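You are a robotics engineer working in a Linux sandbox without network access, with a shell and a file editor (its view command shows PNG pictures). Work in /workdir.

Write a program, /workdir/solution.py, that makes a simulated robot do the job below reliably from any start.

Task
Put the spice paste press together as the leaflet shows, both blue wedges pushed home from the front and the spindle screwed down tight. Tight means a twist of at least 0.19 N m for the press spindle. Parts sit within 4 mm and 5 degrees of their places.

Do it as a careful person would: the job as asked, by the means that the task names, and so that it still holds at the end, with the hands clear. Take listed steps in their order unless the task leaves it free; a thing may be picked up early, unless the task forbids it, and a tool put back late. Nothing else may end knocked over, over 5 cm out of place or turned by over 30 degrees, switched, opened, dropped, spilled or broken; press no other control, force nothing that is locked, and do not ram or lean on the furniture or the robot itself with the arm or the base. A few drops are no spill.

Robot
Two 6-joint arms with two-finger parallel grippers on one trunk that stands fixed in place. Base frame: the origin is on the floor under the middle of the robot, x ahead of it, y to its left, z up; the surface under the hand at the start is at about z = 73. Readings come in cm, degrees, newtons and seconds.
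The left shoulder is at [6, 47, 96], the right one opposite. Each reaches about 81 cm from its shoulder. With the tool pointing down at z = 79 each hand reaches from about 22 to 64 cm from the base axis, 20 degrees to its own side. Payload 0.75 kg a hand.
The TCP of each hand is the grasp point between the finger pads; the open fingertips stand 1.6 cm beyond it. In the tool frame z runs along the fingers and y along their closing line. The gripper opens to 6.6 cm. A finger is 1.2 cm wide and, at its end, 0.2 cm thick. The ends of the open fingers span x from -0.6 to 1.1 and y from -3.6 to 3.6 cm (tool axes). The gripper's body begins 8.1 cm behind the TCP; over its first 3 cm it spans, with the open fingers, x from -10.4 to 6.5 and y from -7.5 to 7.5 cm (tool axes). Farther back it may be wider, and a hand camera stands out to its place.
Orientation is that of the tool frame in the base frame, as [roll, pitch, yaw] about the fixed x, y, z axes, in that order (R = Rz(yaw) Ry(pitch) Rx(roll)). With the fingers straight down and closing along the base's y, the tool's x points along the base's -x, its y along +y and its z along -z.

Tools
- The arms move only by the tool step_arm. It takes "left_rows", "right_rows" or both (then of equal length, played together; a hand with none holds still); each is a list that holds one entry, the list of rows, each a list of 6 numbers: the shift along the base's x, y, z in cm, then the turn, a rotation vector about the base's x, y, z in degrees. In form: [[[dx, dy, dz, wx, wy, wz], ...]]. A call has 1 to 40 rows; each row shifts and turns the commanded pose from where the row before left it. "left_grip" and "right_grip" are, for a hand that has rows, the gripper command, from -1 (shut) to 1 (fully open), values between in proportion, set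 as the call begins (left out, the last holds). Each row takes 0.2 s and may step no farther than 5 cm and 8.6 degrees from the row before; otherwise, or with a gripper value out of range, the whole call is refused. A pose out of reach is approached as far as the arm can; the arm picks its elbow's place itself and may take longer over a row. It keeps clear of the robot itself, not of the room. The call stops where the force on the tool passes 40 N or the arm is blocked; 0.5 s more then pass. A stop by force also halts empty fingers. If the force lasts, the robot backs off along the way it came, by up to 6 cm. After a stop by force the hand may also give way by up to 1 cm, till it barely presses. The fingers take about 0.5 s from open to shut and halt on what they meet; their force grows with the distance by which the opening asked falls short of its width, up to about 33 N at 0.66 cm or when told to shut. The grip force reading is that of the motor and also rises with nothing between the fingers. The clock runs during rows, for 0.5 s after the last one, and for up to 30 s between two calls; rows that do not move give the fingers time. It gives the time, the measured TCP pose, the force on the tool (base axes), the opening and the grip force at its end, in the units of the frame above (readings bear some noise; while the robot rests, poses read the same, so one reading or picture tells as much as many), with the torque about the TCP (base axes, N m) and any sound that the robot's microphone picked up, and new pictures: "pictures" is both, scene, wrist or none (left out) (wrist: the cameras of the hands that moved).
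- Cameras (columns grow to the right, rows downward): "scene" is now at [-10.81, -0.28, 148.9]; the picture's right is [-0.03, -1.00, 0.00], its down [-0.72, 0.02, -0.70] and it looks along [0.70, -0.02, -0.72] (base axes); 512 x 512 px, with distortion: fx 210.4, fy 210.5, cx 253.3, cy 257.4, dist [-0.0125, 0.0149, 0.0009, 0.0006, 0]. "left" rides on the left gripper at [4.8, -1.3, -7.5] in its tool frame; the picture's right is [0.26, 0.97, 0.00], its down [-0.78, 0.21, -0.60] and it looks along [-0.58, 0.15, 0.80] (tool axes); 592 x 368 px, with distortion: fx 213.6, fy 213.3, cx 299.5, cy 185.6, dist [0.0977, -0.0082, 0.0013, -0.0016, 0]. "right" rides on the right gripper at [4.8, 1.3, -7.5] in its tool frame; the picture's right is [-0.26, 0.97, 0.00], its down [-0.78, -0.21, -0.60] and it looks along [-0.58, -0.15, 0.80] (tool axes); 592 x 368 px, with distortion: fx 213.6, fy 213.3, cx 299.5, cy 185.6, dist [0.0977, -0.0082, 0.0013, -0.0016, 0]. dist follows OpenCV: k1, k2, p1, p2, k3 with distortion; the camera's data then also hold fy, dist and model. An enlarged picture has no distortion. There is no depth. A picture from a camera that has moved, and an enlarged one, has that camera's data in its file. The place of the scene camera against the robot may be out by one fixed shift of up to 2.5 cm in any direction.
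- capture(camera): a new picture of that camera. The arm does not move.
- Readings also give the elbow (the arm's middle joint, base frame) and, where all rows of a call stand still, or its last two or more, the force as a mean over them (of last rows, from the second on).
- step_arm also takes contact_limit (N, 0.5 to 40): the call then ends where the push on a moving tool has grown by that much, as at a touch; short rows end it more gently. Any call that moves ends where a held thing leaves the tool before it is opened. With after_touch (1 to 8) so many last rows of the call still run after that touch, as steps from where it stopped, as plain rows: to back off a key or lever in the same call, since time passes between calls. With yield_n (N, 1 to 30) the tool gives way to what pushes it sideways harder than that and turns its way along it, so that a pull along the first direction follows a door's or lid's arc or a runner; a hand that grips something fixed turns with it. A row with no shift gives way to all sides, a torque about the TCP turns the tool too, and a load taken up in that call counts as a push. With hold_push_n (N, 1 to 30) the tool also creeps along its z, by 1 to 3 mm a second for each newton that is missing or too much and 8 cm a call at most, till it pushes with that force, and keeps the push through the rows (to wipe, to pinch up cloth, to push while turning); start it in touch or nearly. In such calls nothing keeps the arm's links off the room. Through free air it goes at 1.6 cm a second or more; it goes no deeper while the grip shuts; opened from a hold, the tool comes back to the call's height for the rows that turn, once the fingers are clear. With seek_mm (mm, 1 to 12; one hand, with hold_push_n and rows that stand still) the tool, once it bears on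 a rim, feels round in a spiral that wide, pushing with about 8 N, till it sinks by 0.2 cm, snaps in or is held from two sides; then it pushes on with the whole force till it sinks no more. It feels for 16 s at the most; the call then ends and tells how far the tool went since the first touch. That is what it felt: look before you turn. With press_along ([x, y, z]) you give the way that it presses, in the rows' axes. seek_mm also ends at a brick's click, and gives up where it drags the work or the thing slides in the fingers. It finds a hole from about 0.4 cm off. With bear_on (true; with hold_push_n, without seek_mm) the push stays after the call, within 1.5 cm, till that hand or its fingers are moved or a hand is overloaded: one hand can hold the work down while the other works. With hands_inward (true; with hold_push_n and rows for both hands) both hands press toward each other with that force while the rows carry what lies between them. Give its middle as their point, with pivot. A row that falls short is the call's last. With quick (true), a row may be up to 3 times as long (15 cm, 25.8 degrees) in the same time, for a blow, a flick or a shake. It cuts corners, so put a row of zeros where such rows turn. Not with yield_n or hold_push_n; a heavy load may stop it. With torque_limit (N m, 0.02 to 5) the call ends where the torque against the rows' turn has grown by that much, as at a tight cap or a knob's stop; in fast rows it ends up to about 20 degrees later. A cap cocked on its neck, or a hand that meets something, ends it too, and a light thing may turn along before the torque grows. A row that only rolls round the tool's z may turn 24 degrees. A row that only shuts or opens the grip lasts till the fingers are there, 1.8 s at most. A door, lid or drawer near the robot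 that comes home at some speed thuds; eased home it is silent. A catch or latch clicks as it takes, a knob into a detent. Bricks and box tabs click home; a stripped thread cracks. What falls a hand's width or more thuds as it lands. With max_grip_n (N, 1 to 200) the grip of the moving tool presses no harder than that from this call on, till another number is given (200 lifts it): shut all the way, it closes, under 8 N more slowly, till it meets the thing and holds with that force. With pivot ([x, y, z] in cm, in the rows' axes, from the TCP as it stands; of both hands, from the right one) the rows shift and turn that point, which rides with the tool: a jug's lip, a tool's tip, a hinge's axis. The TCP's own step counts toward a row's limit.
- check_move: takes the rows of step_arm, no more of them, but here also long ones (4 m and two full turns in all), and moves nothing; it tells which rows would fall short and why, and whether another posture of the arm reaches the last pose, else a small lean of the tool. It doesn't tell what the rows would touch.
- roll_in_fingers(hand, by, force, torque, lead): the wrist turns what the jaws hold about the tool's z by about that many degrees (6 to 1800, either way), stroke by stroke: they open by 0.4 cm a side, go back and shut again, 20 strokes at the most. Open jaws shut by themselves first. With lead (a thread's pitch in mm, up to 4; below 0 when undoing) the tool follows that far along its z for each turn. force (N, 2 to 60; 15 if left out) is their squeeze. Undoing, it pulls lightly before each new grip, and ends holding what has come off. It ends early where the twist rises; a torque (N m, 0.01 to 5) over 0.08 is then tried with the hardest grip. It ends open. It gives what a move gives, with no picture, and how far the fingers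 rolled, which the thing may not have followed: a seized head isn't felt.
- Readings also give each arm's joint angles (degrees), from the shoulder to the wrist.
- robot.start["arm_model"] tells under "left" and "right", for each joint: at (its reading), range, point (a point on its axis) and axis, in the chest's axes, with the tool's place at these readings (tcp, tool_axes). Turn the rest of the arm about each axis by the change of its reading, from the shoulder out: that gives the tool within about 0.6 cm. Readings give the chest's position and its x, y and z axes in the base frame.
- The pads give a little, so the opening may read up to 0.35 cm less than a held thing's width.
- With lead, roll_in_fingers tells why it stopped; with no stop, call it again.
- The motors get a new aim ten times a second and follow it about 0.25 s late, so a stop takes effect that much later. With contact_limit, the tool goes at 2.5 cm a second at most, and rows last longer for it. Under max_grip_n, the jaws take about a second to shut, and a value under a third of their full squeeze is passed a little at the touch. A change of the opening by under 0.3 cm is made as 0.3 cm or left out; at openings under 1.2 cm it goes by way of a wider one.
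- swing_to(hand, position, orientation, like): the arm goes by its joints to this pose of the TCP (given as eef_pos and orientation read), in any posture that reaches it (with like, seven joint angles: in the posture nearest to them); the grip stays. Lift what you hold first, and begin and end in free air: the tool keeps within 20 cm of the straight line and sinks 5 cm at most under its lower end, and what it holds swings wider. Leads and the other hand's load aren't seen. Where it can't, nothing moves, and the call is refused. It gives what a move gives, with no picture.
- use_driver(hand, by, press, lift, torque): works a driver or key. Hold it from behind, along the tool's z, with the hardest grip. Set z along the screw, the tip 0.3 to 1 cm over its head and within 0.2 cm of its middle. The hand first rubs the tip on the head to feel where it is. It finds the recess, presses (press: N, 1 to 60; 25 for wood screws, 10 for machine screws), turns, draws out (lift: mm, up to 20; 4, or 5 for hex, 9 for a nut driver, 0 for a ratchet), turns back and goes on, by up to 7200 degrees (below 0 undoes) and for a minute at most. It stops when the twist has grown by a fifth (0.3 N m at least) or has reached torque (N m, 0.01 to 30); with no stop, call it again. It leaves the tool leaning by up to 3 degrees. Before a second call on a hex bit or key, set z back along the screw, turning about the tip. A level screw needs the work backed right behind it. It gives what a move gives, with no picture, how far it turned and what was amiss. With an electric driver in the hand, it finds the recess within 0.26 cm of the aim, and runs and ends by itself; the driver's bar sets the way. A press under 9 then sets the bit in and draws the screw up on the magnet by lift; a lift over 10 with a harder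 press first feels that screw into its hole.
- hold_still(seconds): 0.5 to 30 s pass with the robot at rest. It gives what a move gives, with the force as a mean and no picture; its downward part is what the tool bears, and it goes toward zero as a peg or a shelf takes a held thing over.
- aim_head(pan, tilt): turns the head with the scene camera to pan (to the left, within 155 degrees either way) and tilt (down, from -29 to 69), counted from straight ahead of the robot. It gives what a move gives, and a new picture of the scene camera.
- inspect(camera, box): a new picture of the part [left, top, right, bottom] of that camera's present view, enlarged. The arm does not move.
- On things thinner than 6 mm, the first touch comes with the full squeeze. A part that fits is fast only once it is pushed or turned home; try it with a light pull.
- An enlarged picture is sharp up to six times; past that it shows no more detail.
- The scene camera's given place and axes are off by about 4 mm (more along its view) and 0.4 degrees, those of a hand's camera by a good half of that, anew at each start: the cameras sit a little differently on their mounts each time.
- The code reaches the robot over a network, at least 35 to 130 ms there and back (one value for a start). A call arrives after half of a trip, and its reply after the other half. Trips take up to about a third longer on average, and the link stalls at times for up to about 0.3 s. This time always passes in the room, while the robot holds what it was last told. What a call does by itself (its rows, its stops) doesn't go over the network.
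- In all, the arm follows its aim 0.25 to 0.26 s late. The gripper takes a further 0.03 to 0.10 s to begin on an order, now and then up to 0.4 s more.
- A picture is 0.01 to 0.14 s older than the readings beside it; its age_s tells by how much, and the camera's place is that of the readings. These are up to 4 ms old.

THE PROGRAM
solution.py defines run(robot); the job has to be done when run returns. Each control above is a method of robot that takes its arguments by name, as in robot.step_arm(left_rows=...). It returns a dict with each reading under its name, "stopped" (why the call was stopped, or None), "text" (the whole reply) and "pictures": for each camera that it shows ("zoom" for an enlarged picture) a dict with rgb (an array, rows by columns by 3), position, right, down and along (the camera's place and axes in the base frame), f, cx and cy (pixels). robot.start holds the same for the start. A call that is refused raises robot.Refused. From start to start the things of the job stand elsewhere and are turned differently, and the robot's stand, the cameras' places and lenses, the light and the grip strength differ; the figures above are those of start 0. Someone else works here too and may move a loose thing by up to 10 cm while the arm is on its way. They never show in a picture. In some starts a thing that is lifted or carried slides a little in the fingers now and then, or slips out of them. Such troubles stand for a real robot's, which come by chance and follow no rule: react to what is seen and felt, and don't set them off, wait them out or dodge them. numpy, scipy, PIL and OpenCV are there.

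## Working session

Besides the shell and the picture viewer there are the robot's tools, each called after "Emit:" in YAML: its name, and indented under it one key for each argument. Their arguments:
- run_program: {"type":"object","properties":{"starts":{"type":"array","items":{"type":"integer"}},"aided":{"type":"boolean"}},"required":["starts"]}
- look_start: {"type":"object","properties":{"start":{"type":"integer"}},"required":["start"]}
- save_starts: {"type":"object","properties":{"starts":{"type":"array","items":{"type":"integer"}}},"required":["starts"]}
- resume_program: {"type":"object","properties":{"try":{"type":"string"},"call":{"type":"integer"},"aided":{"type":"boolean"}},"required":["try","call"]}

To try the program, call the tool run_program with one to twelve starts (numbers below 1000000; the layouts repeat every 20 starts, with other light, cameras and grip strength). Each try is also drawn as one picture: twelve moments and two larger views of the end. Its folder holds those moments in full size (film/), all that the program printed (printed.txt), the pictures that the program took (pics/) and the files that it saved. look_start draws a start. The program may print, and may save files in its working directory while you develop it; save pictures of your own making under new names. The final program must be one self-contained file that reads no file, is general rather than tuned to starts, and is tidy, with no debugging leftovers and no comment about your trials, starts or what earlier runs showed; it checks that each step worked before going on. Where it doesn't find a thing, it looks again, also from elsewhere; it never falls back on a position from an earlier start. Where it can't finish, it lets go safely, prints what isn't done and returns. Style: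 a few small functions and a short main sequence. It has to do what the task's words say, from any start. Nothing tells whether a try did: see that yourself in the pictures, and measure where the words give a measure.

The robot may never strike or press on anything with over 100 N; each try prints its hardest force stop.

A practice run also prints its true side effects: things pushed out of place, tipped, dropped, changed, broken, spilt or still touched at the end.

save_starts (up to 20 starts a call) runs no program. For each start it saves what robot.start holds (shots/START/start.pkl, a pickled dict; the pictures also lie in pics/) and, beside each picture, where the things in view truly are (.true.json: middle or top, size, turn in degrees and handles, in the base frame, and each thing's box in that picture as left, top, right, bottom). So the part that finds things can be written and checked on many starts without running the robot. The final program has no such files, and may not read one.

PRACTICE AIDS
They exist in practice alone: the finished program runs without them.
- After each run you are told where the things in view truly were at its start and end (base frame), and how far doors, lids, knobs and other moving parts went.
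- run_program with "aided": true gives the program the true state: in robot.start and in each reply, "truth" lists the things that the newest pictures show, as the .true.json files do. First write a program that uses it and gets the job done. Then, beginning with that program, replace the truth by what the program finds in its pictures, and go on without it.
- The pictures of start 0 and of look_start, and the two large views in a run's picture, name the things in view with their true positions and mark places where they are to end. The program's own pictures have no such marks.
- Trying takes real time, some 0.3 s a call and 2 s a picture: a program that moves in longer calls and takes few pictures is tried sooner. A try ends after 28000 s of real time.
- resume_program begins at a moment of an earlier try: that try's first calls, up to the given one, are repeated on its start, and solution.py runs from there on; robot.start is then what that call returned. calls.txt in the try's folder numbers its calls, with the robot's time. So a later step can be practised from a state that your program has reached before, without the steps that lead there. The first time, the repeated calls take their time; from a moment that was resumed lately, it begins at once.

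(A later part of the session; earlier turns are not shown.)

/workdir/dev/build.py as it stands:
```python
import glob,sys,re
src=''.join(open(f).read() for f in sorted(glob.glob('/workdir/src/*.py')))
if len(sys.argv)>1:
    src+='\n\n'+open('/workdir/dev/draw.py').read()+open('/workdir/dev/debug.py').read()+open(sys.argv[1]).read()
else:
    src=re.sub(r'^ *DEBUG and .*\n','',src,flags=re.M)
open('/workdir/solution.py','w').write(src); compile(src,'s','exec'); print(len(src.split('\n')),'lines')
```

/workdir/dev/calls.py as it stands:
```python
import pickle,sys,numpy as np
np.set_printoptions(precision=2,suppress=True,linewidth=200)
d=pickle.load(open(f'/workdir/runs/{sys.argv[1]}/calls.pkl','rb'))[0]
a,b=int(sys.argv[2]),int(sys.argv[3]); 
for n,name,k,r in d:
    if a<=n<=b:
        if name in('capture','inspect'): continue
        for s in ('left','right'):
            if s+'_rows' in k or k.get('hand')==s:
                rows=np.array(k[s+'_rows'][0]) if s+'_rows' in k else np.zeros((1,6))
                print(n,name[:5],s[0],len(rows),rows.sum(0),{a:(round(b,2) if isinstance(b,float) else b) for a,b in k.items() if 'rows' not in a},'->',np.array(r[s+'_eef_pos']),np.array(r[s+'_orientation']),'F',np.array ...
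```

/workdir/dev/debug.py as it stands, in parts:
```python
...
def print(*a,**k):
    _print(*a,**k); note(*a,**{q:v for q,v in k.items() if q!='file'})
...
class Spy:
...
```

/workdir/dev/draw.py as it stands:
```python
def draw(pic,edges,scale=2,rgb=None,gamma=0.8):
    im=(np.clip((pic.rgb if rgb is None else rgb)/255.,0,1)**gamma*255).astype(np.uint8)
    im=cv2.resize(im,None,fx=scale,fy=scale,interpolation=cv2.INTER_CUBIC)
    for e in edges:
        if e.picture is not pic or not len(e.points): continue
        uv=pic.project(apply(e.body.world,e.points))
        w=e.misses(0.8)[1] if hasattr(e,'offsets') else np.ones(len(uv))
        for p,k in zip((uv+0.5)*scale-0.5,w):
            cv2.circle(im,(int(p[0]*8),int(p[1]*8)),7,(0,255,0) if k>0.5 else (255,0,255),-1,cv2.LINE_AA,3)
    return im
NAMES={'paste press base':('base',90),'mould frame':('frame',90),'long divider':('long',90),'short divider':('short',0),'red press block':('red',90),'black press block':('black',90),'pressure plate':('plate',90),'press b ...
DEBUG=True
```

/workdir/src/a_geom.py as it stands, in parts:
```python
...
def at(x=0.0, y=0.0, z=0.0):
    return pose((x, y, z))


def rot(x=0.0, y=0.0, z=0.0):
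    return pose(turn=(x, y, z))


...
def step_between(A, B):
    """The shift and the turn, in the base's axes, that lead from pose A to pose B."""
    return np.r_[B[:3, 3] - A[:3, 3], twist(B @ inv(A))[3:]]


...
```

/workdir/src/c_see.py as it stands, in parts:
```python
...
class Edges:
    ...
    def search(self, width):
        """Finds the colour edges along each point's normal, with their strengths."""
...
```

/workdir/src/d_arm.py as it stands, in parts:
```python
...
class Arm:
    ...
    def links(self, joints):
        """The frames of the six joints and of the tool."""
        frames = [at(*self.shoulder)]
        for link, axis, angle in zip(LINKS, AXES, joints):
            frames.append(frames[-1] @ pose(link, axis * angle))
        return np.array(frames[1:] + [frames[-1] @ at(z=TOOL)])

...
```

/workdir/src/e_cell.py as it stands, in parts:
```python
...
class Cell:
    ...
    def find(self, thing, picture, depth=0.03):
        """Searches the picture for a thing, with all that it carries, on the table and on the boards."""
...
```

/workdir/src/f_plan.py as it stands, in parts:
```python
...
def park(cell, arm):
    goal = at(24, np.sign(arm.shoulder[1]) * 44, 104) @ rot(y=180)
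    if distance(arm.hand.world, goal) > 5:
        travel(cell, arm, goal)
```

Emit:
run_program:
  starts: [0,1,2,3,4,5,6,7]

```text
start 0: the program ran to its end; ended at 168 s after 96 calls; force stops 0; side effects: none; picture: runs/028_start0/film.png
truly, at the start (base frame, cm): paste press base middle [52.0, 2.0, 80.7], turned -90.0 degrees; mould frame middle [64.2, 37.5, 75.5], turned -90.0 degrees; long divider middle [54.5, 37.5, 75.5], turned -90.0 degrees; short divider middle [48.8, 37.5, 75.5], turned -90.0 degrees; red press block middle [48.4, -17.4, 76.1], turned 2.0 degrees; red press block middle [49.0, -32.2, 76.1], turned 2.0 degrees; black press block middle [48.7, -24.8, 76.1], turned 2.0 degrees; black press block middle [49.3, -39.6, 76.1], turned 2.0 degrees; pressure plate middle [66.0, -27.7, 74.9], turned -88.0 degrees; press beam middle [57.5, -28.1, 74.9], turned -88.0 degrees; locking wedge middle [51.9, 25.0, 74.7], turned -90.0 degrees; locking wedge middle [51.9, 19.8, 74.7], turned -90.0 degrees; press spindle middle [64.5, 22.0, 77.9], turned -90.0 degrees; parts board middle [58.0, 31.5, 75.4], turned -90.0 degrees; parts board middle [57.5, -28.1, 73.4], turned -88.0 degrees
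truly, at the end (base frame, cm): paste press base middle [32.6, 3.1, 80.7], turned -88.0 degrees; mould frame middle [54.7, 14.2, 76.1], turned -69.0 degrees; long divider middle [54.5, 37.5, 75.5], turned -90.0 degrees; short divider middle [48.8, 37.5, 75.5], turned -90.0 degrees; red press block middle [48.4, -17.4, 76.1], turned 2.0 degrees; red press block middle [49.0, -32.2, 76.1], turned 2.0 degrees; black press block middle [48.7, -24.8, 76.1], turned 2.0 degrees; black press block middle [49.3, -39.6, 76.1], turned 2.0 degrees; pressure plate middle [66.0, -27.7, 74.9], turned -88.0 degrees; press beam middle [57.5, -28.1, 74.9], turned -88.0 degrees; locking wedge middle [51.9, 25.0, 74.7], turned -90.0 degrees; press spindle middle [64.5, 22.0, 77.9], turned -90.0 degrees
Looking again: stopped in row 10 (left hand): the held thing left the tool
== lost: call 55 t=192s
gone: ['mould frame', 'wedge']
Looking again: the wedge was not found
== lost: call 64 t=222s
gone: ['mould frame', 'wedge']
Looking again: the mould frame was not found
== lost: call 72 t=254s
gone: ['mould frame', 'wedge']
Looking again: the mould frame was not found
== lost: call 80 t=282s
gone: ['mould frame', 'wedge']
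Looking again: the mould frame was not found
== lost: call 88 t=311s
gone: ['mould frame', 'wedge']
Looking again: the mould frame was not found
== lost: call 96 t=338s
EXC Failed('it went wrong again and again')

start 1: the program ran to its end; ended at 1950 s after 1421 calls; force stops 1, the hardest at 40 N; side effects: none; picture: runs/028_start1/film.png
truly, at the start (base frame, cm): paste press base middle [52.0, -3.0, 80.7], turned -90.0 degrees; mould frame middle [64.2, 32.5, 75.5], turned -90.0 degrees; long divider middle [54.5, 32.5, 75.5], turned -90.0 degrees; short divider middle [48.8, 32.5, 75.5], turned -90.0 degrees; red press block middle [49.8, -24.8, 76.1], turned -4.0 degrees; red press block middle [48.8, -39.6, 76.1], turned -4.0 degrees; black press block middle [49.3, -32.2, 76.1], turned -4.0 degrees; black press block middle [48.4, -47.0, 76.1], turned -4.0 degrees; pressure plate middle [66.2, -37.0, 74.9], turned -94.0 degrees; press beam middle [57.8, -36.5, 74.9], turned -94.0 degrees; locking wedge middle [51.9, 20.0, 74.7], turned -90.0 degrees; locking wedge middle [51.9, 14.8, 74.7], turned -90.0 degrees; press spindle middle [64.5, 17.0, 77.9], turned -90.0 degrees
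truly, at the end (base frame, cm): paste press base middle [35.4, 1.6, 80.7], turned -87.0 degrees; mould frame middle [35.4, 1.6, 78.2], turned -87.0 degrees; red press block middle [32.9, 4.9, 78.8], turned -87.0 degrees; black press block middle [33.2, -1.9, 78.8], turned -87.0 degrees; pressure plate middle [35.5, 1.6, 82.2], turned 93.0 degrees; press beam middle [35.5, 1.7, 85.3], turned 93.0 degrees; locking wedge middle [25.0, 9.4, 73.9], turned -61.0 degrees; locking wedge middle [51.9, 14.8, 74.7], turned -90.0 degrees; press spindle middle [64.5, 17.0, 77.9], turned -90.0 degrees
truly, parts that move: second towel arm turns from 0 (shut) to 122 (open) degrees: 77 at the start, 77 to 77 on the way, 77 at the end
Looking again: stopped in row 6 (right hand): the force on the tool passed its limit at 40 N (the readings are from after the stop)
== lost: call 42 t=179s
gone: []
mould:1 long :1 short:1 red b:1 red b:1 black:1 black:1   slipped 0.58 0.80 [ 0.05  0.01  0.12 -1.08  1.1   3.68]
press:1 beam:1   slipped 0.52 0.72 [ 0.18 -0.01 -0.27 -0.74 -5.94 -2.01]
Looking again: the wedge did not go in
== lost: call 947 t=1692s
gone: []
  slipped 0.61 0.75 [ 0.15  0.03  0.11  0.14 -9.91  0.18]
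  slipped 0.60 0.73 [ 0.17  0.    0.22  0.25 -5.34  0.51]
  slipped 0.53 0.70 [  0.25   0.04  -0.02   0.7  -13.01   0.84]
  slipped 0.55 0.72 [ 0.17  0.02  0.09  0.59 -8.48 -0.01]
  slipped 0.32 0.56 [ 0.27  0.04  0.21 -0.88 -7.58 -3.57]
Looking again: the wedge did not go in
== lost: call 1157 t=2160s
Looking again: stopped in row 36 (left hand): the arm was blocked
== lost: call 1159 t=2173s
gone: []
  slipped 0.50 0.64 [ 0.08 -0.15 -0.49  0.43 -2.8  -1.21]
Looking again: the wedge did not go in
== lost: call 1404 t=2880s
Looking again: stopped in row 9 (left hand): the held thing left the tool
== lost: call 1407 t=2890s
gone: ['wedge']
Looking again: the wedge was not found
== lost: call 1421 t=2911s
EXC Failed('it went wrong again and again')

start 2: the program ran to its end; ended at 1670 s after 1454 calls; force stops 1, the hardest at 43 N; side effects: none; picture: runs/028_start2/film.png
truly, at the start (base frame, cm): paste press base middle [52.0, 2.0, 80.7], turned -90.0 degrees; mould frame middle [64.2, 37.5, 75.5], turned -90.0 degrees; long divider middle [54.5, 37.5, 75.5], turned -90.0 degrees; short divider middle [48.8, 37.5, 75.5], turned -90.0 degrees; red press block middle [48.3, -17.2, 76.1], turned 4.0 degrees; red press block middle [49.2, -32.0, 76.1], turned 4.0 degrees; black press block middle [48.8, -24.6, 76.1], turned 4.0 degrees; black press block middle [49.7, -39.4, 76.1], turned 4.0 degrees; pressure plate middle [66.2, -27.2, 74.9], turned -86.0 degrees; press beam middle [57.7, -27.8, 74.9], turned -86.0 degrees; locking wedge middle [51.9, 25.0, 74.7], turned -90.0 degrees; locking wedge middle [51.9, 19.8, 74.7], turned -90.0 degrees; press spindle middle [64.5, 22.0, 77.9], turned -90.0 degrees; parts board middle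 [57.7, -27.8, 73.4], turned -86.0 degrees
truly, at the end (base frame, cm): paste press base middle [35.1, 2.0, 80.7], turned -91.0 degrees; mould frame middle [35.0, 2.0, 78.2], turned -91.0 degrees; short divider middle [35.1, 1.9, 78.2], turned -1.0 degrees; red press block middle [32.7, 5.3, 78.8], turned -91.0 degrees; black press block middle [32.6, -1.5, 78.8], turned 89.0 degrees; pressure plate middle [35.2, 2.1, 82.2], turned -91.0 degrees; press beam middle [35.1, 1.9, 85.3], turned -91.0 degrees; locking wedge middle [34.9, -8.0, 87.1], turned -92.0 degrees; locking wedge middle [35.2, 11.9, 87.1], turned -91.0 degrees; press spindle middle [35.1, 1.9, 87.6], turned -27.0 degrees; parts board middle [57.7, -27.8, 73.4], turned -86.0 degrees; parts board middle [57.5, 31.9, 75.4], turned -90.0 degrees
truly, parts that move: second towel arm turns from 0 (shut) to 122 (open) degrees: 77 at the start, 77 to 77.1 on the way, 77.1 at the end
Looking again: the left camera does not show what it should
== lost: call 13 t=109s
gone: ['base']
Looking again: stopped in row 1 (left hand): the force on the tool passed its limit at 43 N (the readings are from after the stop)
== lost: call 52 t=208s
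gone: []
mould:1   slipped 0.51 0.75 [ 0.12  0.25 -0.18 -0.58  0.47  0.06]
long :1   slipped 0.57 0.70 [-0.13 -0.13 -0.31  0.63  6.99  0.9 ]
  slipped 0.17 0.73 [-0.36 -0.08 -0.33 -1.17 17.29  0.5 ]
short:4 red b:1   slipped 0.60 0.72 [-0.02  0.22  0.16 -0.52  2.08 -0.17]
red b:1 black:1 black:1   slipped 0.60 0.79 [ 0.17  0.08 -0.    0.09 -4.68 -0.71]
  slipped 0.49 0.79 [-0.04  0.07  0.26  1.65  1.06 -3.76]
press:5 beam:1 Looking again: the wedge did not go in
== lost: call 1190 t=1996s
gone: []
wedge:1   slipped 0.23 0.70 [-0.02  0.45 -0.18 -0.45  2.27 -1.33]
  slipped 0.55 0.71 [ 0.08  0.03  0.07  0.01 -5.75 -0.17]
wedge:2 spind:1   roll [-56.48  39.85  60.42  -1.93  81.5  -69.54] [-56.5   44.32  55.56  -1.43  82.61 175.19] the arm has no room for the strokes 223.0 5 4.19
EXC Failed('the left hand found no clear way')

start 3: the program ran to its end; ended at 1598 s after 1397 calls; force stops 0; side effects: none; picture: runs/028_start3/film.png
truly, at the start (base frame, cm): paste press base middle [52.0, 7.0, 80.7], turned -90.0 degrees; mould frame middle [64.2, 42.5, 75.5], turned -90.0 degrees; long divider middle [54.5, 42.5, 75.5], turned -90.0 degrees; short divider middle [48.8, 42.5, 75.5], turned -90.0 degrees; red press block middle [50.3, -14.6, 76.1], turned -7.0 degrees; red press block middle [48.4, -29.3, 76.1], turned -7.0 degrees; black press block middle [49.4, -21.9, 76.1], turned -7.0 degrees; black press block middle [47.5, -36.6, 76.1], turned -7.0 degrees; pressure plate middle [65.9, -27.8, 74.9], turned -97.0 degrees; press beam middle [57.5, -26.7, 74.9], turned -97.0 degrees; locking wedge middle [51.9, 30.0, 74.7], turned -90.0 degrees; locking wedge middle [51.9, 24.8, 74.7], turned -90.0 degrees; press spindle middle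 [64.5, 27.0, 77.9], turned -90.0 degrees; parts board middle [58.0, 36.5, 75.4], turned -90.0 degrees; parts board middle [57.5, -26.7, 73.4], turned -97.0 degrees
truly, at the end (base frame, cm): paste press base middle [34.5, 2.3, 80.7], turned -91.0 degrees; mould frame middle [34.5, 2.4, 78.2], turned -91.0 degrees; short divider middle [34.5, 2.4, 78.2], turned 179.0 degrees; red press block middle [32.3, 5.8, 78.8], turned -91.0 degrees; black press block middle [32.0, -1.0, 78.8], turned -92.0 degrees; pressure plate middle [34.6, 2.4, 82.2], turned 89.0 degrees; press beam middle [34.6, 2.3, 85.3], turned -91.0 degrees; locking wedge middle [20.0, 0.9, 73.7], turned -2.0 degrees; locking wedge middle [34.8, 12.3, 87.1], turned -91.0 degrees; press spindle middle [34.6, 2.3, 87.4], turned 124.0 degrees; parts board middle [57.5, -26.7, 73.4], turned -97.0 degrees
truly, parts that move: second towel arm turns from 0 (shut) to 122 (open) degrees: 77 at the start, 77 to 77 on the way, 77 at the end
mould:1 long :1 short:1 red b:2 red b:1 black:1 black:1 press:1 beam:1 Looking again: the wedge is not where it was
== lost: call 758 t=1254s
gone: ['wedge']
  slipped 0.55 0.69 [ 0.16 -0.16 -0.05 -0.47 -7.19 -0.99]
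Looking again: the wedge did not go in
== lost: call 973 t=1552s
gone: []
  slipped 0.53 0.68 [  0.5   -0.04   0.    -1.06 -16.15  -0.63]
wedge:6   seat 0.27 free 0.40 [-0.25 -0.28 -0.9  -0.88  6.07 -2.98]
  slipped 0.48 0.68 [ 0.19  0.01 -0.14  0.01 -6.78 -1.58]
wedge:4 spind:1   roll [-56.87  39.31  59.55  -0.11  82.88 -69.95] [-57.29  39.93  60.6    1.07  81.5  155.26] None 224.0 5 6.6
  roll [-56.93  39.99  60.57   0.27  81.58 -69.57] [-58.49  41.78  69.22   4.25  66.61 176.12] the force on the tool changed by as much as was asked; the commanded pose is now the measured one 222.0 4 6.6
EXC Failed('the left hand found no clear way')

start 4: the program ran to its end; ended at 885 s after 756 calls; force stops 0; side effects: none; picture: runs/028_start4/film.png
truly, at the start (base frame, cm): paste press base middle [57.0, 2.0, 80.7], turned -90.0 degrees; mould frame middle [69.2, 37.5, 75.5], turned -90.0 degrees; long divider middle [59.5, 37.5, 75.5], turned -90.0 degrees; short divider middle [53.8, 37.5, 75.5], turned -90.0 degrees; red press block middle [53.8, -17.9, 76.1], turned -2.0 degrees; red press block middle [53.3, -32.7, 76.1], turned -2.0 degrees; black press block middle [53.5, -25.3, 76.1], turned -2.0 degrees; black press block middle [53.0, -40.1, 76.1], turned -2.0 degrees; pressure plate middle [70.6, -29.6, 74.9], turned -92.0 degrees; press beam middle [62.1, -29.3, 74.9], turned -92.0 degrees; locking wedge middle [56.9, 25.0, 74.7], turned -90.0 degrees; locking wedge middle [56.9, 19.8, 74.7], turned -90.0 degrees; press spindle middle [69.5, 22.0, 77.9], turned -90.0 degrees; parts board middle [63.0, 31.5, 75.4], turned -90.0 degrees
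truly, at the end (base frame, cm): paste press base middle [34.4, 1.1, 80.7], turned -90.0 degrees; mould frame middle [34.3, 1.1, 78.2], turned -90.0 degrees; long divider middle [34.3, 1.2, 78.2], turned -90.0 degrees; short divider middle [34.3, 1.2, 78.2], turned -180.0 degrees; red press block middle [32.1, 4.7, 78.8], turned -90.0 degrees; black press block middle [32.0, -2.4, 78.8], turned -90.0 degrees; pressure plate middle [34.3, 1.1, 82.2], turned 90.0 degrees; press beam middle [62.1, -29.3, 74.9], turned -92.0 degrees; locking wedge middle [56.8, 25.0, 74.7], turned -90.0 degrees; locking wedge middle [56.8, 19.8, 74.7], turned -90.0 degrees; press spindle middle [69.4, 22.0, 77.9], turned -90.0 degrees
truly, parts that move: second towel arm turns from 0 (shut) to 122 (open) degrees: 77 at the start, 77 to 77 on the way, 77 at the end
mould:1 long :1 short:1 red b:1 red b:1 black:1 Looking again: the right camera does not show what it should
== lost: call 468 t=824s
gone: ['black block', 'pressure plate']
black:1   slipped 0.37 0.78 [-0.26  0.03  0.13  0.63  8.84 -0.81]
  slipped 0.25 0.77 [ 0.57 -0.01 -0.3  -2.16  6.18 -0.83]
Looking again: stopped in row 7 (right hand): the held thing left the tool
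== lost: call 713 t=1246s
gone: ['base', 'pressure plate']
Looking again: the base was not found
== lost: call 724 t=1276s
gone: ['base', 'pressure plate']
Looking again: the base was not found
== lost: call 732 t=1303s
gone: ['base', 'pressure plate']
Looking again: the base was not found
== lost: call 740 t=1327s
gone: ['base', 'pressure plate']
Looking again: the base was not found
== lost: call 748 t=1350s
gone: ['base', 'pressure plate']
Looking again: the base was not found
== lost: call 756 t=1374s
EXC Failed('it went wrong again and again')

start 5: the program ran to its end; ended at 1663 s after 1103 calls; force stops 0; side effects: none; picture: runs/028_start5/film.png
truly, at the start (base frame, cm): paste press base middle [52.0, 2.0, 80.7], turned -90.0 degrees; mould frame middle [64.2, 37.5, 75.5], turned -90.0 degrees; long divider middle [54.5, 37.5, 75.5], turned -90.0 degrees; short divider middle [48.8, 37.5, 75.5], turned -90.0 degrees; red press block middle [48.5, -17.0, 76.1], turned -1.0 degrees; red press block middle [48.3, -31.8, 76.1], turned -1.0 degrees; black press block middle [48.4, -24.4, 76.1], turned -1.0 degrees; black press block middle [48.2, -39.2, 76.1], turned -1.0 degrees; pressure plate middle [65.5, -28.3, 74.9], turned -91.0 degrees; press beam middle [57.0, -28.2, 74.9], turned -91.0 degrees; locking wedge middle [51.9, 25.0, 74.7], turned -90.0 degrees; locking wedge middle [51.9, 19.8, 74.7], turned -90.0 degrees; press spindle middle [64.5, 22.0, 77.9], turned -90.0 degrees; parts board middle [57.0, -28.2, 73.4], turned -91.0 degrees
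truly, at the end (base frame, cm): paste press base middle [51.7, 2.0, 80.7], turned -89.0 degrees; mould frame middle [51.6, 2.0, 78.2], turned -89.0 degrees; long divider middle [51.6, 2.0, 78.2], turned -90.0 degrees; short divider middle [51.6, 2.0, 78.2], turned -179.0 degrees; red press block middle [49.3, 5.5, 78.8], turned -89.0 degrees; black press block middle [49.3, -1.5, 78.8], turned -90.0 degrees; pressure plate middle [51.8, 1.9, 82.2], turned -89.0 degrees; press beam middle [51.6, 2.0, 85.3], turned -89.0 degrees; locking wedge middle [51.6, -8.0, 87.1], turned -87.0 degrees; locking wedge middle [51.4, 12.0, 87.1], turned -87.0 degrees; press spindle middle [51.6, 2.0, 86.7], turned -10.0 degrees
truly, parts that move: second towel arm turns from 0 (shut) to 122 (open) degrees: 77 at the start, 77 to 77 on the way, 77 at the end; lowest towel arm turns from 0 (shut) to 122 (open) degrees: 42 at the start, 42 to 42 on the way, 42 at the end
Looking again: stopped in row 14 (left hand): the held thing left the tool
== lost: call 39 t=167s
gone: ['base']
mould:1 long :1 short:1 red b:1 red b:1 black:1 black:1 press:2 beam:1 wedge:1   slipped 0.46 0.69 [ 0.12 -0.05 -0.06  0.85 -5.49 -1.99]
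  slipped 0.51 0.68 [ 0.18 -0.01 -0.06  0.22 -5.86  0.12]
wedge:3 spind:1   roll [-58.47  36.13  65.95   1.5   75.32 -69.08] [-58.42  37.21  68.33   2.2   71.04 152.41] None 295.0 5 6.6
  roll [-58.19  36.89  67.53   1.72  73.77 -69.12] [-58.49  37.82  67.61   2.85  72.12 148.96] None 302.0 5 6.6
  roll [-58.21  36.63  67.2    1.62  73.54 -69.29] [-58.22  38.73  67.02   2.44  71.95 165.53] None 462.0 7 6.6
  roll [-58.04  36.57  67.06   1.67  73.61 -69.13] [-58.79  37.56  67.82   3.37  71.77 129.64] None 229.0 5 6.6

start 6: the program ran to its end; ended at 1205 s after 1382 calls; force stops 1, the hardest at 40 N; side effects: rp short is still touched; picture: runs/028_start6/film.png
truly, at the start (base frame, cm): paste press base middle [52.0, 2.0, 80.7], turned -90.0 degrees; mould frame middle [64.7, 40.3, 75.5], turned -90.0 degrees; long divider middle [55.0, 40.2, 75.5], turned -90.0 degrees; short divider middle [49.3, 40.2, 75.5], turned -90.0 degrees; red press block middle [49.3, -16.4, 76.1], turned 0.0 degrees; red press block middle [49.3, -31.2, 76.1], turned 0.0 degrees; black press block middle [49.3, -23.8, 76.1], turned 0.0 degrees; black press block middle [49.3, -38.6, 76.1], turned 0.0 degrees; pressure plate middle [66.5, -27.5, 74.9], turned -90.0 degrees; press beam middle [58.0, -27.5, 74.9], turned -90.0 degrees; locking wedge middle [52.5, 27.7, 74.7], turned -90.0 degrees; locking wedge middle [52.5, 22.5, 74.7], turned -90.0 degrees; press spindle middle [65.1, 24.8, 77.9], turned -90.0 degrees; parts board middle [58.6, 34.3, 75.4], turned -90.0 degrees
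truly, at the end (base frame, cm): paste press base middle [33.3, 3.2, 80.7], turned -90.0 degrees; mould frame middle [33.3, 3.1, 78.2], turned -90.0 degrees; long divider middle [33.3, 3.1, 78.2], turned -90.0 degrees; short divider middle [33.3, 2.6, 82.8], turned 2.0 degrees; red press block middle [49.3, -16.4, 76.1], turned 0.0 degrees; red press block middle [49.3, -31.2, 76.1], turned 0.0 degrees; black press block middle [49.3, -23.8, 76.1], turned 0.0 degrees; black press block middle [49.3, -38.6, 76.1], turned 0.0 degrees; pressure plate middle [66.5, -27.5, 74.9], turned -90.0 degrees; press beam middle [58.0, -27.5, 74.9], turned -90.0 degrees; locking wedge middle [52.5, 27.7, 74.7], turned -90.0 degrees; locking wedge middle [52.6, 22.5, 74.7], turned -90.0 degrees; press spindle middle [65.1, 24.8, 77.9], turned -90.0 degrees; parts board middle [58.0, -27.5, 73.4], turned -90.0 degrees; parts board middle [58.6, 34.3, 75.4], turned -90.0 degrees
mould:1 long :1   slipped 0.58 0.73 [-0.13 -0.07 -0.31  0.77  8.71  0.69]
  slipped 0.15 0.67 [-0.29 -0.05 -0.34 -0.78 15.26  0.47]
  slipped 0.41 0.72 [-0.27  0.04 -0.1   0.09 10.87 -0.43]
  slipped 0.46 0.66 [-0.12  0.01 -0.04  0.37  8.78 -0.03]
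  slipped 0.03 0.60 [-0.16  0.03 -0.04 -0.49  5.15  1.16]
  slipped 0.19 0.52 [-0.55  0.01 -0.23  0.55  9.85  0.85]
Looking again: stopped in row 10 (left hand): the force on the tool passed its limit at 40 N (the readings are from after the stop)
== lost: call 375 t=717s
gone: []
  slipped 0.30 0.48 [-0.18 -0.07 -0.01  0.09  8.16 -0.21]
  slipped 0.40 0.56 [ 0.29  0.04  0.14 -0.73  4.32 -0.09]
  slipped 0.50 0.65 [-0.33  0.   -0.08 -0.64 -1.2  -0.1 ]
Looking again: the short divider did not go in
== lost: call 503 t=966s
gone: []
  slipped 0.42 0.65 [-0.23  0.04 -0.09  0.76  6.43  1.29]
Looking again: the short divider did not go in
== lost: call 725 t=1270s
gone: []
Looking again: the short divider did not go in
== lost: call 944 t=1552s
gone: []
Looking again: the short divider did not go in
== lost: call 1162 t=1864s
gone: []
Looking again: the short divider did not go in
== lost: call 1382 t=2193s
EXC Failed('it went wrong again and again')

start 7: the program ran to its end; ended at 316 s after 169 calls; force stops 3, the hardest at 43 N; side effects: none; picture: runs/028_start7/film.png
truly, at the start (base frame, cm): paste press base middle [57.0, -3.0, 80.7], turned -90.0 degrees; mould frame middle [69.2, 32.5, 75.5], turned -90.0 degrees; long divider middle [59.5, 32.5, 75.5], turned -90.0 degrees; short divider middle [53.8, 32.5, 75.5], turned -90.0 degrees; red press block middle [54.4, -22.9, 76.1], turned -3.0 degrees; red press block middle [53.5, -37.7, 76.1], turned -3.0 degrees; black press block middle [54.0, -30.3, 76.1], turned -3.0 degrees; black press block middle [53.1, -45.1, 76.1], turned -3.0 degrees; pressure plate middle [70.9, -35.0, 74.9], turned -93.0 degrees; press beam middle [62.5, -34.5, 74.9], turned -93.0 degrees; locking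 wedge middle [56.9, 20.0, 74.7], turned -90.0 degrees; locking wedge middle [56.9, 14.8, 74.7], turned -90.0 degrees; press spindle middle [69.5, 17.0, 77.9], turned -90.0 degrees; parts board middle [62.5, -34.5, 73.4], turned -93.0 degrees
truly, at the end (base frame, cm): paste press base middle [31.7, -6.5, 80.7], turned -91.0 degrees; mould frame middle [69.2, 32.5, 75.5], turned -90.0 degrees; long divider middle [59.5, 32.5, 75.5], turned -90.0 degrees; short divider middle [53.8, 32.5, 75.5], turned -90.0 degrees; red press block middle [54.4, -22.9, 76.1], turned -3.0 degrees; red press block middle [53.5, -37.7, 76.1], turned -3.0 degrees; black press block middle [54.0, -30.3, 76.1], turned -3.0 degrees; black press block middle [53.1, -45.1, 76.1], turned -3.0 degrees; pressure plate middle [70.9, -35.0, 74.9], turned -93.0 degrees; press beam middle [62.5, -34.5, 74.9], turned -93.0 degrees; locking wedge middle [56.9, 20.0, 74.7], turned -90.0 degrees; locking wedge middle [56.9, 14.8, 74.7], turned -90.0 degrees; press spindle middle [69.5, 17.0, 77.9], turned -90.0 degrees
Looking again: stopped in row 3 (left hand): the force on the tool passed its limit at 40 N (the readings are from after the stop) (hand on the robot's body)
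== lost: call 37 t=161s
Looking again: stopped in row 1 (left hand): the arm was blocked (hand on the robot's body)
== lost: call 40 t=164s
gone: []
Looking again: stopped in row 5 (right hand): the force on the tool passed its limit at 43 N (the readings are from after the stop)
== lost: call 94 t=289s
gone: []
Looking again: stopped in row 7 (right hand): the force on the tool passed its limit at 40 N (the readings are from after the stop)
== lost: call 139 t=400s
gone: []
Looking again: the left camera does not show what it should
== lost: call 155 t=450s
gone: ['base']
Looking again: the base was not found
== lost: call 169 t=481s
EXC Failed('it went wrong again and again')
```

```bash
cd /workdir
for s in 7 1 2 5; do echo "--- $s"; grep -v '^    look' runs/028_start$s/log.txt | sed -n '4,/== slid/p' | cut -c1-175 | grep -v '^==' | head -14; done; python3 dev/calls.py 028_start7 30 37 | cut -c1-150
```

```text
--- 7
grip base left at [-0.25 10.    6.45] x [0.71 0.   0.71] z [ 0.71  0.   -0.71] cost 1.24
grip base right at [  0.3  -10.     5.47] x [-0.87  0.   -0.5 ] z [ 0.5   0.   -0.87] cost 0.60
   !! call 30 step_arm ["left hand out of reach, approached as far as the arm can: row 18 (row 18: the arm would meet the robot's body; short by 1.2 cm and 0.0 degrees)"]
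   !! call 31 step_arm ["left hand out of reach, approached as far as the arm can: row 3 (row 3: the arm would meet the robot's body; short by 0.5 cm and 1.0 degrees)"]
   !! call 32 step_arm ['stops so far: 1, the hardest at 40 N', "stopped in row 3 (left hand): the force on the tool passed its limit at 40 N (the readings are from after the 
   !! call 35 step_arm ["left hand out of reach, approached as far as the arm can: row 2 (row 2: the arm would meet the robot's body; short by 0.9 cm and 0.0 degrees)", 'stops
   !! call 36 step_arm ["left hand out of reach, approached as far as the arm can: row 2 (row 2: the arm would meet the robot's body; short by 1.6 cm and 0.0 degrees)", 'stops
   !! call 37 step_arm ["left hand out of reach, approached as far as the arm can: row 1 (row 1: the arm would meet the robot's body; short by 1.4 cm and 1.0 degrees)", 'stops
Looking again: stopped in row 3 (left hand): the force on the tool passed its limit at 40 N (the readings are from after the stop) (hand on the robot's body)
   !! call 40 step_arm ['stops so far: 2, the hardest at 40 N', "stopped in row 1 (left hand): the arm was blocked (hand on the robot's body); the commanded pose is now the me
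Looking again: stopped in row 1 (left hand): the arm was blocked (hand on the robot's body)
gone: []
grip base left at [0.   9.7  6.17] x [ 0.    0.87 -0.5 ] z [ 0.   -0.5  -0.87] cost 0.60
grip base right at [  0.3  -10.     5.47] x [-0.87  0.   -0.5 ] z [ 0.5   0.   -0.87] cost 0.60
--- 1
grip base left at [ 0.3  10.    5.47] x [-0.87  0.   -0.5 ] z [ 0.5   0.   -0.87] cost 0.60
grip base right at [ 0.   -9.7   6.17] x [ 0.   -0.87 -0.5 ] z [ 0.    0.5  -0.87] cost 0.60
slid [(array([ 0.12,  0.1 ,  0.05,  0.13, -0.14,  0.43]), 2.26), (array([ 0.38, -0.63, -0.29, -0.53,  0.65, -1.52]), 2.64)]
   !! call 37 step_arm ['stops so far: 1, the hardest at 40 N', 'stopped in row 6 (right hand): the force on the tool passed its limit at 40 N (the readings are from after the
Looking again: stopped in row 6 (right hand): the force on the tool passed its limit at 40 N (the readings are from after the stop)
gone: []
grip base left at [ 0.3  10.    5.47] x [-0.87  0.   -0.5 ] z [ 0.5   0.   -0.87] cost 0.60
grip base right at [  0.3  -10.     5.47] x [-0.87  0.   -0.5 ] z [ 0.5   0.   -0.87] cost 0.60
slid [(array([ 0.75, -0.1 ,  0.01,  0.08, -0.63, -1.28]), 2.18), (array([ 0.45, -0.06, -0.02, -0.1 , -0.18, -0.11]), 2.18)]
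slid [(array([-0.29, -0.63, -0.01, -0.58, -0.21, -0.92]), 2.21), (array([-0.1 , -0.62, -0.01, -1.07,  0.07, -0.21]), 2.21)]
  base off [ 0.17 -0.5  -0.    0.    0.    0.35]
--- 2
grip base left at [0.   9.7  6.17] x [ 0.    0.87 -0.5 ] z [ 0.   -0.5  -0.87] cost 0.60
Looking again: the left camera does not show what it should
gone: ['base']
base 1.21 grip base left at [ 0.3  10.    5.47] x [-0.87  0.   -0.5 ] z [ 0.5   0.   -0.87] cost 0.60
grip base right at [ 0.   -9.7   6.17] x [ 0.   -0.87 -0.5 ] z [ 0.    0.5  -0.87] cost 0.60
   !! call 52 step_arm ['stops so far: 1, the hardest at 43 N', 'stopped in row 1 (left hand): the force on the tool passed its limit at 43 N (the readings are from after the 
Looking again: stopped in row 1 (left hand): the force on the tool passed its limit at 43 N (the readings are from after the stop)
gone: []
grip base left at [ 0.3  10.    5.47] x [-0.87  0.   -0.5 ] z [ 0.5   0.   -0.87] cost 0.60
grip base right at [ 0.   -9.7   6.17] x [ 0.   -0.87 -0.5 ] z [ 0.    0.5  -0.87] cost 0.60
slid [(array([ 0.5 , -0.34,  0.07,  0.03, -0.56, -2.18]), 2.2), (array([ 0.63, -0.23, -0.02, -0.04, -0.15, -1.36]), 2.6)]
slid [(array([-0.49, -0.65,  0.02, -0.04,  0.3 , -1.21]), 2.2), (array([ 0.26, -0.48,  0.02, -0.31, -0.1 , -0.59]), 2.6)]
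  base off [ 0.57 -0.5  -0.    0.    0.   -1.27]
--- 5
grip base left at [ 0.3  10.    5.47] x [-0.87  0.   -0.5 ] z [ 0.5   0.   -0.87] cost 0.60
grip base right at [ 0.   -9.7   6.17] x [ 0.   -0.87 -0.5 ] z [ 0.    0.5  -0.87] cost 0.60
   !! call 35 step_arm ['stopped in row 14 (left hand): the held thing left the tool; the commanded pose is now the measured one']
Looking again: stopped in row 14 (left hand): the held thing left the tool
gone: ['base']
base 1.18 grip base left at [0.   9.7  6.17] x [ 0.    0.87 -0.5 ] z [ 0.   -0.5  -0.87] cost 0.60
grip base right at [  0.3  -10.     5.47] x [-0.87  0.   -0.5 ] z [ 0.5   0.   -0.87] cost 0.60
slid [(array([ 0.65,  0.14,  0.11, -0.21, -0.4 ,  1.34]), 2.6), (array([ 0.56,  0.19,  0.02, -0.4 , -0.27,  1.68]), 2.19)]
slid [(array([ 0.16,  0.14, -0.02,  0.56, -0.42,  0.11]), 2.6), (array([-0.19, -0.26,  0.01, -0.66, -0.06,  0.14]), 2.19)]
  base off [ 0.14 -0.27 -0.   -0.    0.    0.24]
30 step_ l 19 [-24.47  -0.34   1.52  -1.58   0.18  -0.56] {} -> [33.66  7.25 78.33] [-179.6  -43.    -0.7] F [  5.5 -12.7 -12.7] w 2.2 
30 step_ r 19 [-24.08   1.1    0.65   2.15  -0.71  -0.4 ] {} -> [ 34.39 -12.38  78.58] [-179.6   32.5  179.7] F [ 11.4  11.  -12.9] w 2.18 
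31 step_ l 5 [-0.7  -0.1   2.57 -2.17 -2.25  0.85] {} -> [33.63  7.34 78.51] [-179.6  -43.2   -0.8] F [ 11.5 -22.1 -22.3] w 2.2 
31 step_ r 5 [-0.86  0.25  0.57  0.77  0.99  0.73] {} -> [ 33.82 -12.34  78.78] [179.5  31.7 178.6] F [ 10.7  13.6 -16.4] w 2.18 
32 step_ l 5 [-0.66 -0.19  2.39 -2.17 -2.05  0.95] {} -> [33.64  7.35 78.57] [-179.9  -43.4   -0.5] F [ 3.1 -2.7 -1.7] w 2.22 stopped in row 3 (left h
32 step_ r 5 [-0.5  -0.4  -1.4  -2.31  0.94  1.78] {} -> [ 33.69 -12.28  78.77] [179.3  31.5 178.4] F [ 0.6  0.6 -5. ] w 2.18 stopped in row 3 (left h
33 step_ l 3 [ 0.1  -0.07  0.66 -0.8  -0.19 -0.11] {} -> [33.65  7.35 78.55] [-179.9  -43.3   -0.5] F [ 5.4 -7.6 -4.3] w 2.22 
33 step_ r 3 [ 0.23  0.05  0.15  0.1  -0.09 -0.4 ] {} -> [ 33.71 -12.28  78.76] [179.3  31.5 178.4] F [ 0.9  1.  -5.6] w 2.18 
34 step_ l 1 [0 0 0 0 0 0] {'left_grip': 0.07, 'right_grip': 0.05} -> [33.69  7.39 78.51] [180.  -43.2  -0.4] F [ 0.8  0.2 -1. ] w 3.52 
34 step_ r 1 [0 0 0 0 0 0] {'left_grip': 0.07, 'right_grip': 0.05} -> [ 33.75 -12.27  78.75] [179.3  31.6 178.5] F [-2.8 -4.4  0.8] w 3.48 
35 step_ l 3 [-0.76  0.05  1.44 -0.53 -0.06  0.08] {} -> [33.73  7.42 78.97] [179.8 -43.2  -0.2] F [ 4.8 -8.  -6.6] w 3.52 
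35 step_ r 3 [-0.61 -0.01  1.56  0.4  -0.3   0.09] {} -> [ 33.52 -12.35  79.78] [179.2  31.7 178.2] F [ 4.5  7.  -5.8] w 3.48 
36 step_ l 7 [-5.5   0.19  7.14 -1.42 -0.55  0.  ] {} -> [33.75  7.32 80.33] [178.2 -43.8   0.7] F [ 4.4 -8.7 -6.8] w 3.52 
36 step_ r 7 [-5.29 -0.27  9.45  0.6   0.14 -0.51] {} -> [ 32.51 -12.2   82.34] [178.7  32.  177.6] F [ 4.6  8.9 -4.9] w 3.48 
37 step_ l 6 [-5.52  0.29  5.77 -0.26  0.05  0.2 ] {} -> [33.74  7.31 80.44] [178.  -43.9   0.9] F [ 5.5 -8.6 -7.2] w 3.52 
37 step_ r 6 [-4.22 -0.4   6.87  0.17  0.38 -0.17] {} -> [ 32.42 -12.22  83.12] [178.4  31.9 177.2] F [ 3.4  6.7 -4.4] w 3.48 
```

```bash
cd /workdir; python3 dev/calls.py 028_start2 46 52 | cut -c1-165; echo; python3 dev/calls.py 028_start1 33 38 | cut -c1-165; echo; python3 dev/calls.py 028_start5 34 36 | cut -c1-165; echo;  python3 dev/calls.py 028_start7 86 90 | cut -c1-165; grep -B6 -A1 'left camera does not' runs/028_start2/log.txt | cut -c1-150
```

```text
47 step_ r 4 [-0.25  1.73 -3.43  0.26  0.23 -0.07] {} -> [46.03 -9.17 79.4 ] [177.6  30.8 -85. ] F [-8.1 -5.9  4.2] w 4.8 
48 step_ r 3 [ 0.12 -0.45  0.58  0.17  0.04 -0.8 ] {} -> [46.07 -9.14 79.4 ] [177.6  31.3 -85.6] F [1.8 1.8 2.1] w 4.8 
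49 step_ r 3 [ 0.11  0.2   0.28 -0.35 -0.26  0.85] {} -> [46.11 -9.2  79.6 ] [177.4  30.7 -85.1] F [-7.9 -5.  -0.6] w 4.8 
50 step_ r 3 [-0.17 -0.32 -0.62  0.11  0.35 -0.67] {} -> [46.16 -9.24 79.52] [177.7  31.  -85. ] F [3.6 3.5 2. ] w 4.8 
52 step_ l 1 [0 0 0 0 0 0] {'left_grip': -1.0, 'right_grip': -1.0} -> [44.85 10.44 78.89] [ 179.7   29.7 -175.7] F [-4.1  4.2  2.7] w 2.2 stopped in row 1 (left hand
52 step_ r 1 [0 0 0 0 0 0] {'left_grip': -1.0, 'right_grip': -1.0} -> [46.01 -9.29 79.37] [177.5  30.9 -85.2] F [-6.5 -4.9  0.1] w 2.6 stopped in row 1 (left hand): 

34 step_ l 1 [0 0 0 0 0 0] {'left_grip': -1.0, 'right_grip': -1.0} -> [52.23  6.68 78.51] [179.4  30.3 178.2] F [-7.8  6.5  0.4] w 2.18 
34 step_ r 1 [0 0 0 0 0 0] {'left_grip': -1.0, 'right_grip': -1.0} -> [ 52.38 -12.61  79.52] [178.8  31.4 -95.2] F [-16.7 -12.3   8.3] w 2.59 
35 step_ l 14 [-16.81  -1.08   0.79  -1.78  -1.19  -0.8 ] {} -> [36.15  6.5  78.38] [179.6  31.5 177.7] F [ 6.6 -6.7 -0.9] w 2.26 
35 step_ r 14 [-16.57   0.07   1.47   0.55  -1.62  -0.42] {} -> [ 36.43 -13.34  78.95] [178.8  30.2 -98. ] F [15.7  4.2 -2.7] w 2.62 
36 step_ l 4 [-0.65  0.04 -0.11 -0.57  1.17  0.65] {} -> [35.52  6.65 78.39] [-179.9   30.6  178.8] F [ 5.  -4.9  1.2] w 2.26 
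36 step_ r 4 [-0.6   0.82  0.43  0.79  0.13  1.87] {} -> [ 35.93 -13.12  78.98] [178.2  30.3 -97.4] F [13.6 -1.1 -6.2] w 2.64 
37 step_ l 8 [ 0.42  5.72 -0.07  0.18 -0.45 -0.14] {} -> [34.82  8.96 78.36] [179.5  30.  177.4] F [-9.8 15.8  4.7] w 2.21 stopped in row 6 (right hand): the force o
37 step_ r 8 [-0.7   5.88 -1.49 -0.83  1.12  1.4 ] {} -> [ 35.92 -10.7   79.1 ] [177.9  30.9 -97.2] F [ 6.1 10.2  0. ] w 2.62 stopped in row 6 (right hand): the forc
38 step_ l 4 [ 0.49 -0.09 -0.22  0.59 -0.64  0.35] {} -> [35.11  8.36 78.37] [179.4  30.6 177.4] F [-11.2  12.4   8.1] w 2.21 
38 step_ r 4 [ 1.13 -0.75  0.25 -0.19 -0.52 -2.42] {} -> [ 36.35 -11.31  79.1 ] [178.2  30.2 -97.6] F [-1.4  7.4  0. ] w 2.59 

34 step_ l 1 [0 0 0 0 0 0] {'left_grip': -1.0, 'right_grip': -1.0} -> [51.95 11.1  78.5 ] [179.2  31.9 174.7] F [-4.6 -0.3 17.7] w 2.19 
34 step_ r 1 [0 0 0 0 0 0] {'left_grip': -1.0, 'right_grip': -1.0} -> [52.24 -7.7  79.09] [177.8  29.3 -91.5] F [7.1 4.9 3.9] w 2.58 
35 step_ l 15 [-18.42  -0.59   1.57  -2.67  -0.37  -0.43] {} -> [33.92 11.43 77.81] [179.7  30.9 174.7] F [-1.6  1.7  0.6] w 0.0 stopped in row 14 (left hand): the h
35 step_ r 15 [-18.4   -0.12   0.98   0.86  -0.54   0.36] {} -> [35.1  -8.67 78.87] [176.9  28.8 -95.2] F [-0.2  0.7 -0.3] w 2.81 stopped in row 14 (left hand): the 
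36 step_ l 3 [ 0.01  0.22 -0.76  0.94  0.42  0.3 ] {} -> [33.97 11.42 77.81] [179.6  30.7 174.8] F [-3.   6.5  5.7] w 0.0 
36 step_ r 3 [-0.06  0.04  0.51  0.2  -0.61  0.08] {} -> [35.11 -8.67 78.87] [176.8  28.8 -95.5] F [ 6.5  7.  -0.9] w 2.81 

87 step_ l 1 [0 0 0 0 0 0] {'left_grip': -1.0, 'right_grip': -1.0} -> [35.55  6.83 79.28] [-179.6   31.    87.5] F [ 2.9 -1.8  2.2] w 2.58 
87 step_ r 1 [0 0 0 0 0 0] {'left_grip': -1.0, 'right_grip': -1.0} -> [ 34.54 -12.27  78.97] [-179.1   31.7  177.9] F [-18.9 -12.9  27.5] w 2.18 
88 step_ l 5 [-1.83 -0.34  0.89 -0.5  -0.63 -0.63] {} -> [34.66  6.97 79.28] [-179.9   31.    88.3] F [ 14.9 -10.1  -6.7] w 2.58 
88 step_ r 5 [-1.7   0.7   1.33  1.86 -0.83  0.92] {} -> [ 34.11 -12.17  78.98] [-179.5   32.3  178.9] F [10.5 11.7  0.6] w 2.18 
89 step_ l 4 [-1.08  0.14 -1.14  1.41  1.34 -1.82] {} -> [34.28  6.91 79.3 ] [-179.8   30.6   87.8] F [11.8 -3.6 -0.6] w 2.58 
89 step_ r 4 [-1.07 -0.63 -1.23 -1.47  1.23 -1.57] {} -> [ 33.59 -12.22  78.91] [-179.5   32.1  178.4] F [12.4 11.3  8.4] w 2.18 
90 step_ l 7 [-0.08  5.5   0.81 -0.64 -0.97  4.81] {} -> [33.5   8.89 79.48] [-179.4   30.8   89.8] F [-13.3  20.9   8.3] w 2.6 stopped in row 5 (right hand): the fo
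90 step_ r 7 [ 0.15  5.68 -1.   -0.34  0.87  3.49] {} -> [ 33.43 -10.95  78.65] [-176.8   31.5 -179.7] F [1.5 7.1 2.7] w 2.24 stopped in row 5 (right hand): the forc
camera right [ 4.84  1.28 -7.33] 0.51
base 1.2 board 1.57 board 1.56 mould 1.29 spind 1.32 beam 1.44 red b 1.44 red b 1.31 black 1.34 black 1.31 wedge 1.5 wedge 1.44 press 1.17 long  1.11 
== surveyed: call 9 t=80s
grip base left at [0.   9.7  6.17] x [ 0.    0.87 -0.5 ] z [ 0.   -0.5  -0.87] cost 0.60
    look@13 l [0.37/914] d[ 0.48 -0.59  0.99 -0.8  -0.83 -0.08] s[2.14 2.62]
    look@13 l [0.40/878] d[ 0.61  0.32  0.72 -0.41 -0.58  1.35] s[2.14 2.62]
Looking again: the left camera does not show what it should
== lost: call 13 t=109s
```

```bash
cd /workdir; cat > dev/t2.py <<'E'
@guarded
def run(robot,spy):
    cell=spy[0]=Cell(Spy(robot))
    park(cell,cell.arms[1]); arm=cell.arms[0]
    def probe(T):
        A=arm.links(arm.command)[6]; B=at(z=16)@T
        rows=[step_between(A,B).tolist()]+[[0,0,-0.5,0,0,0]]*39
        t=robot.check_move(left_rows=[rows])['text']
        import re
        m=re.search(r'row (\d+)[^;]*body',t)
        return (T[2,3]+16-0.5*(int(m.group(1))-1)) if m else ('-' if 'row' in t else 'ok'),t
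    for x in (14,18,22,26,30):
        z,t=probe(at(x,20,74)@rot(y=180)); print('upright',x,z)
    print(t[:600])
    for lean in (30,45,60):
        for flip in (0,180):
            print(lean,flip,[(x,probe(at(x,8,76)@rot(y=180-lean)@rot(z=flip))[0]) for x in (28,32,36,40,44)])
E
python3 dev/build.py dev/t2.py
```

```text
1432 lines
```

Emit:
run_program:
  starts: [0]

```text
start 0: the program ran to its end; ended at 5 s after 36 calls; force stops 0; side effects: none; picture: runs/029_start0/film.png
truly, at the start (base frame, cm): paste press base middle [52.0, 2.0, 80.7], turned -90.0 degrees; mould frame middle [64.2, 37.5, 75.5], turned -90.0 degrees; long divider middle [54.5, 37.5, 75.5], turned -90.0 degrees; short divider middle [48.8, 37.5, 75.5], turned -90.0 degrees; red press block middle [48.4, -17.4, 76.1], turned 2.0 degrees; red press block middle [49.0, -32.2, 76.1], turned 2.0 degrees; black press block middle [48.7, -24.8, 76.1], turned 2.0 degrees; black press block middle [49.3, -39.6, 76.1], turned 2.0 degrees; pressure plate middle [66.0, -27.7, 74.9], turned -88.0 degrees; press beam middle [57.5, -28.1, 74.9], turned -88.0 degrees; locking wedge middle [51.9, 25.0, 74.7], turned -90.0 degrees; locking wedge middle [51.9, 19.8, 74.7], turned -90.0 degrees; press spindle middle [64.5, 22.0, 77.9], turned -90.0 degrees; parts board middle [58.0, 31.5, 75.4], turned -90.0 degrees; parts board middle [57.5, -28.1, 73.4], turned -88.0 degrees
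truly, at the end (base frame, cm): paste press base middle [52.0, 2.0, 80.7], turned -90.0 degrees; mould frame middle [64.2, 37.5, 75.5], turned -90.0 degrees; long divider middle [54.5, 37.5, 75.5], turned -90.0 degrees; short divider middle [48.8, 37.5, 75.5], turned -90.0 degrees; red press block middle [48.4, -17.4, 76.1], turned 2.0 degrees; red press block middle [49.0, -32.2, 76.1], turned 2.0 degrees; black press block middle [48.7, -24.8, 76.1], turned 2.0 degrees; black press block middle [49.3, -39.6, 76.1], turned 2.0 degrees; pressure plate middle [66.0, -27.7, 74.9], turned -88.0 degrees; press beam middle [57.5, -28.1, 74.9], turned -88.0 degrees; locking wedge middle [51.9, 25.0, 74.7], turned -90.0 degrees; locking wedge middle [51.9, 19.8, 74.7], turned -90.0 degrees; press spindle middle [64.5, 22.0, 77.9], turned -90.0 degrees; parts board middle [58.0, 31.5, 75.4], turned -90.0 degrees
upright 14 84.0
upright 18 84.0
upright 22 75.5
upright 26 -
upright 30 -
every row is in reach
30 0 [(28, '-'), (32, '-'), (36, '-'), (40, '-'), (44, '-')]
30 180 [(28, np.float64(79.0)), (32, np.float64(78.5)), (36, '-'), (40, '-'), (44, '-')]
45 0 [(28, np.float64(81.0)), (32, np.float64(73.5)), (36, '-'), (40, '-'), (44, '-')]
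45 180 [(28, np.float64(82.5)), (32, np.float64(82.5)), (36, '-'), (40, '-'), (44, '-')]
60 0 [(28, np.float64(84.0)), (32, np.float64(79.0)), (36, np.float64(75.0)), (40, '-'), (44, '-')]
60 180 [(28, np.float64(86.5)), (32, np.float64(86.0)), (36, np.float64(74.5)), (40, '-'), (44, '-')]
```

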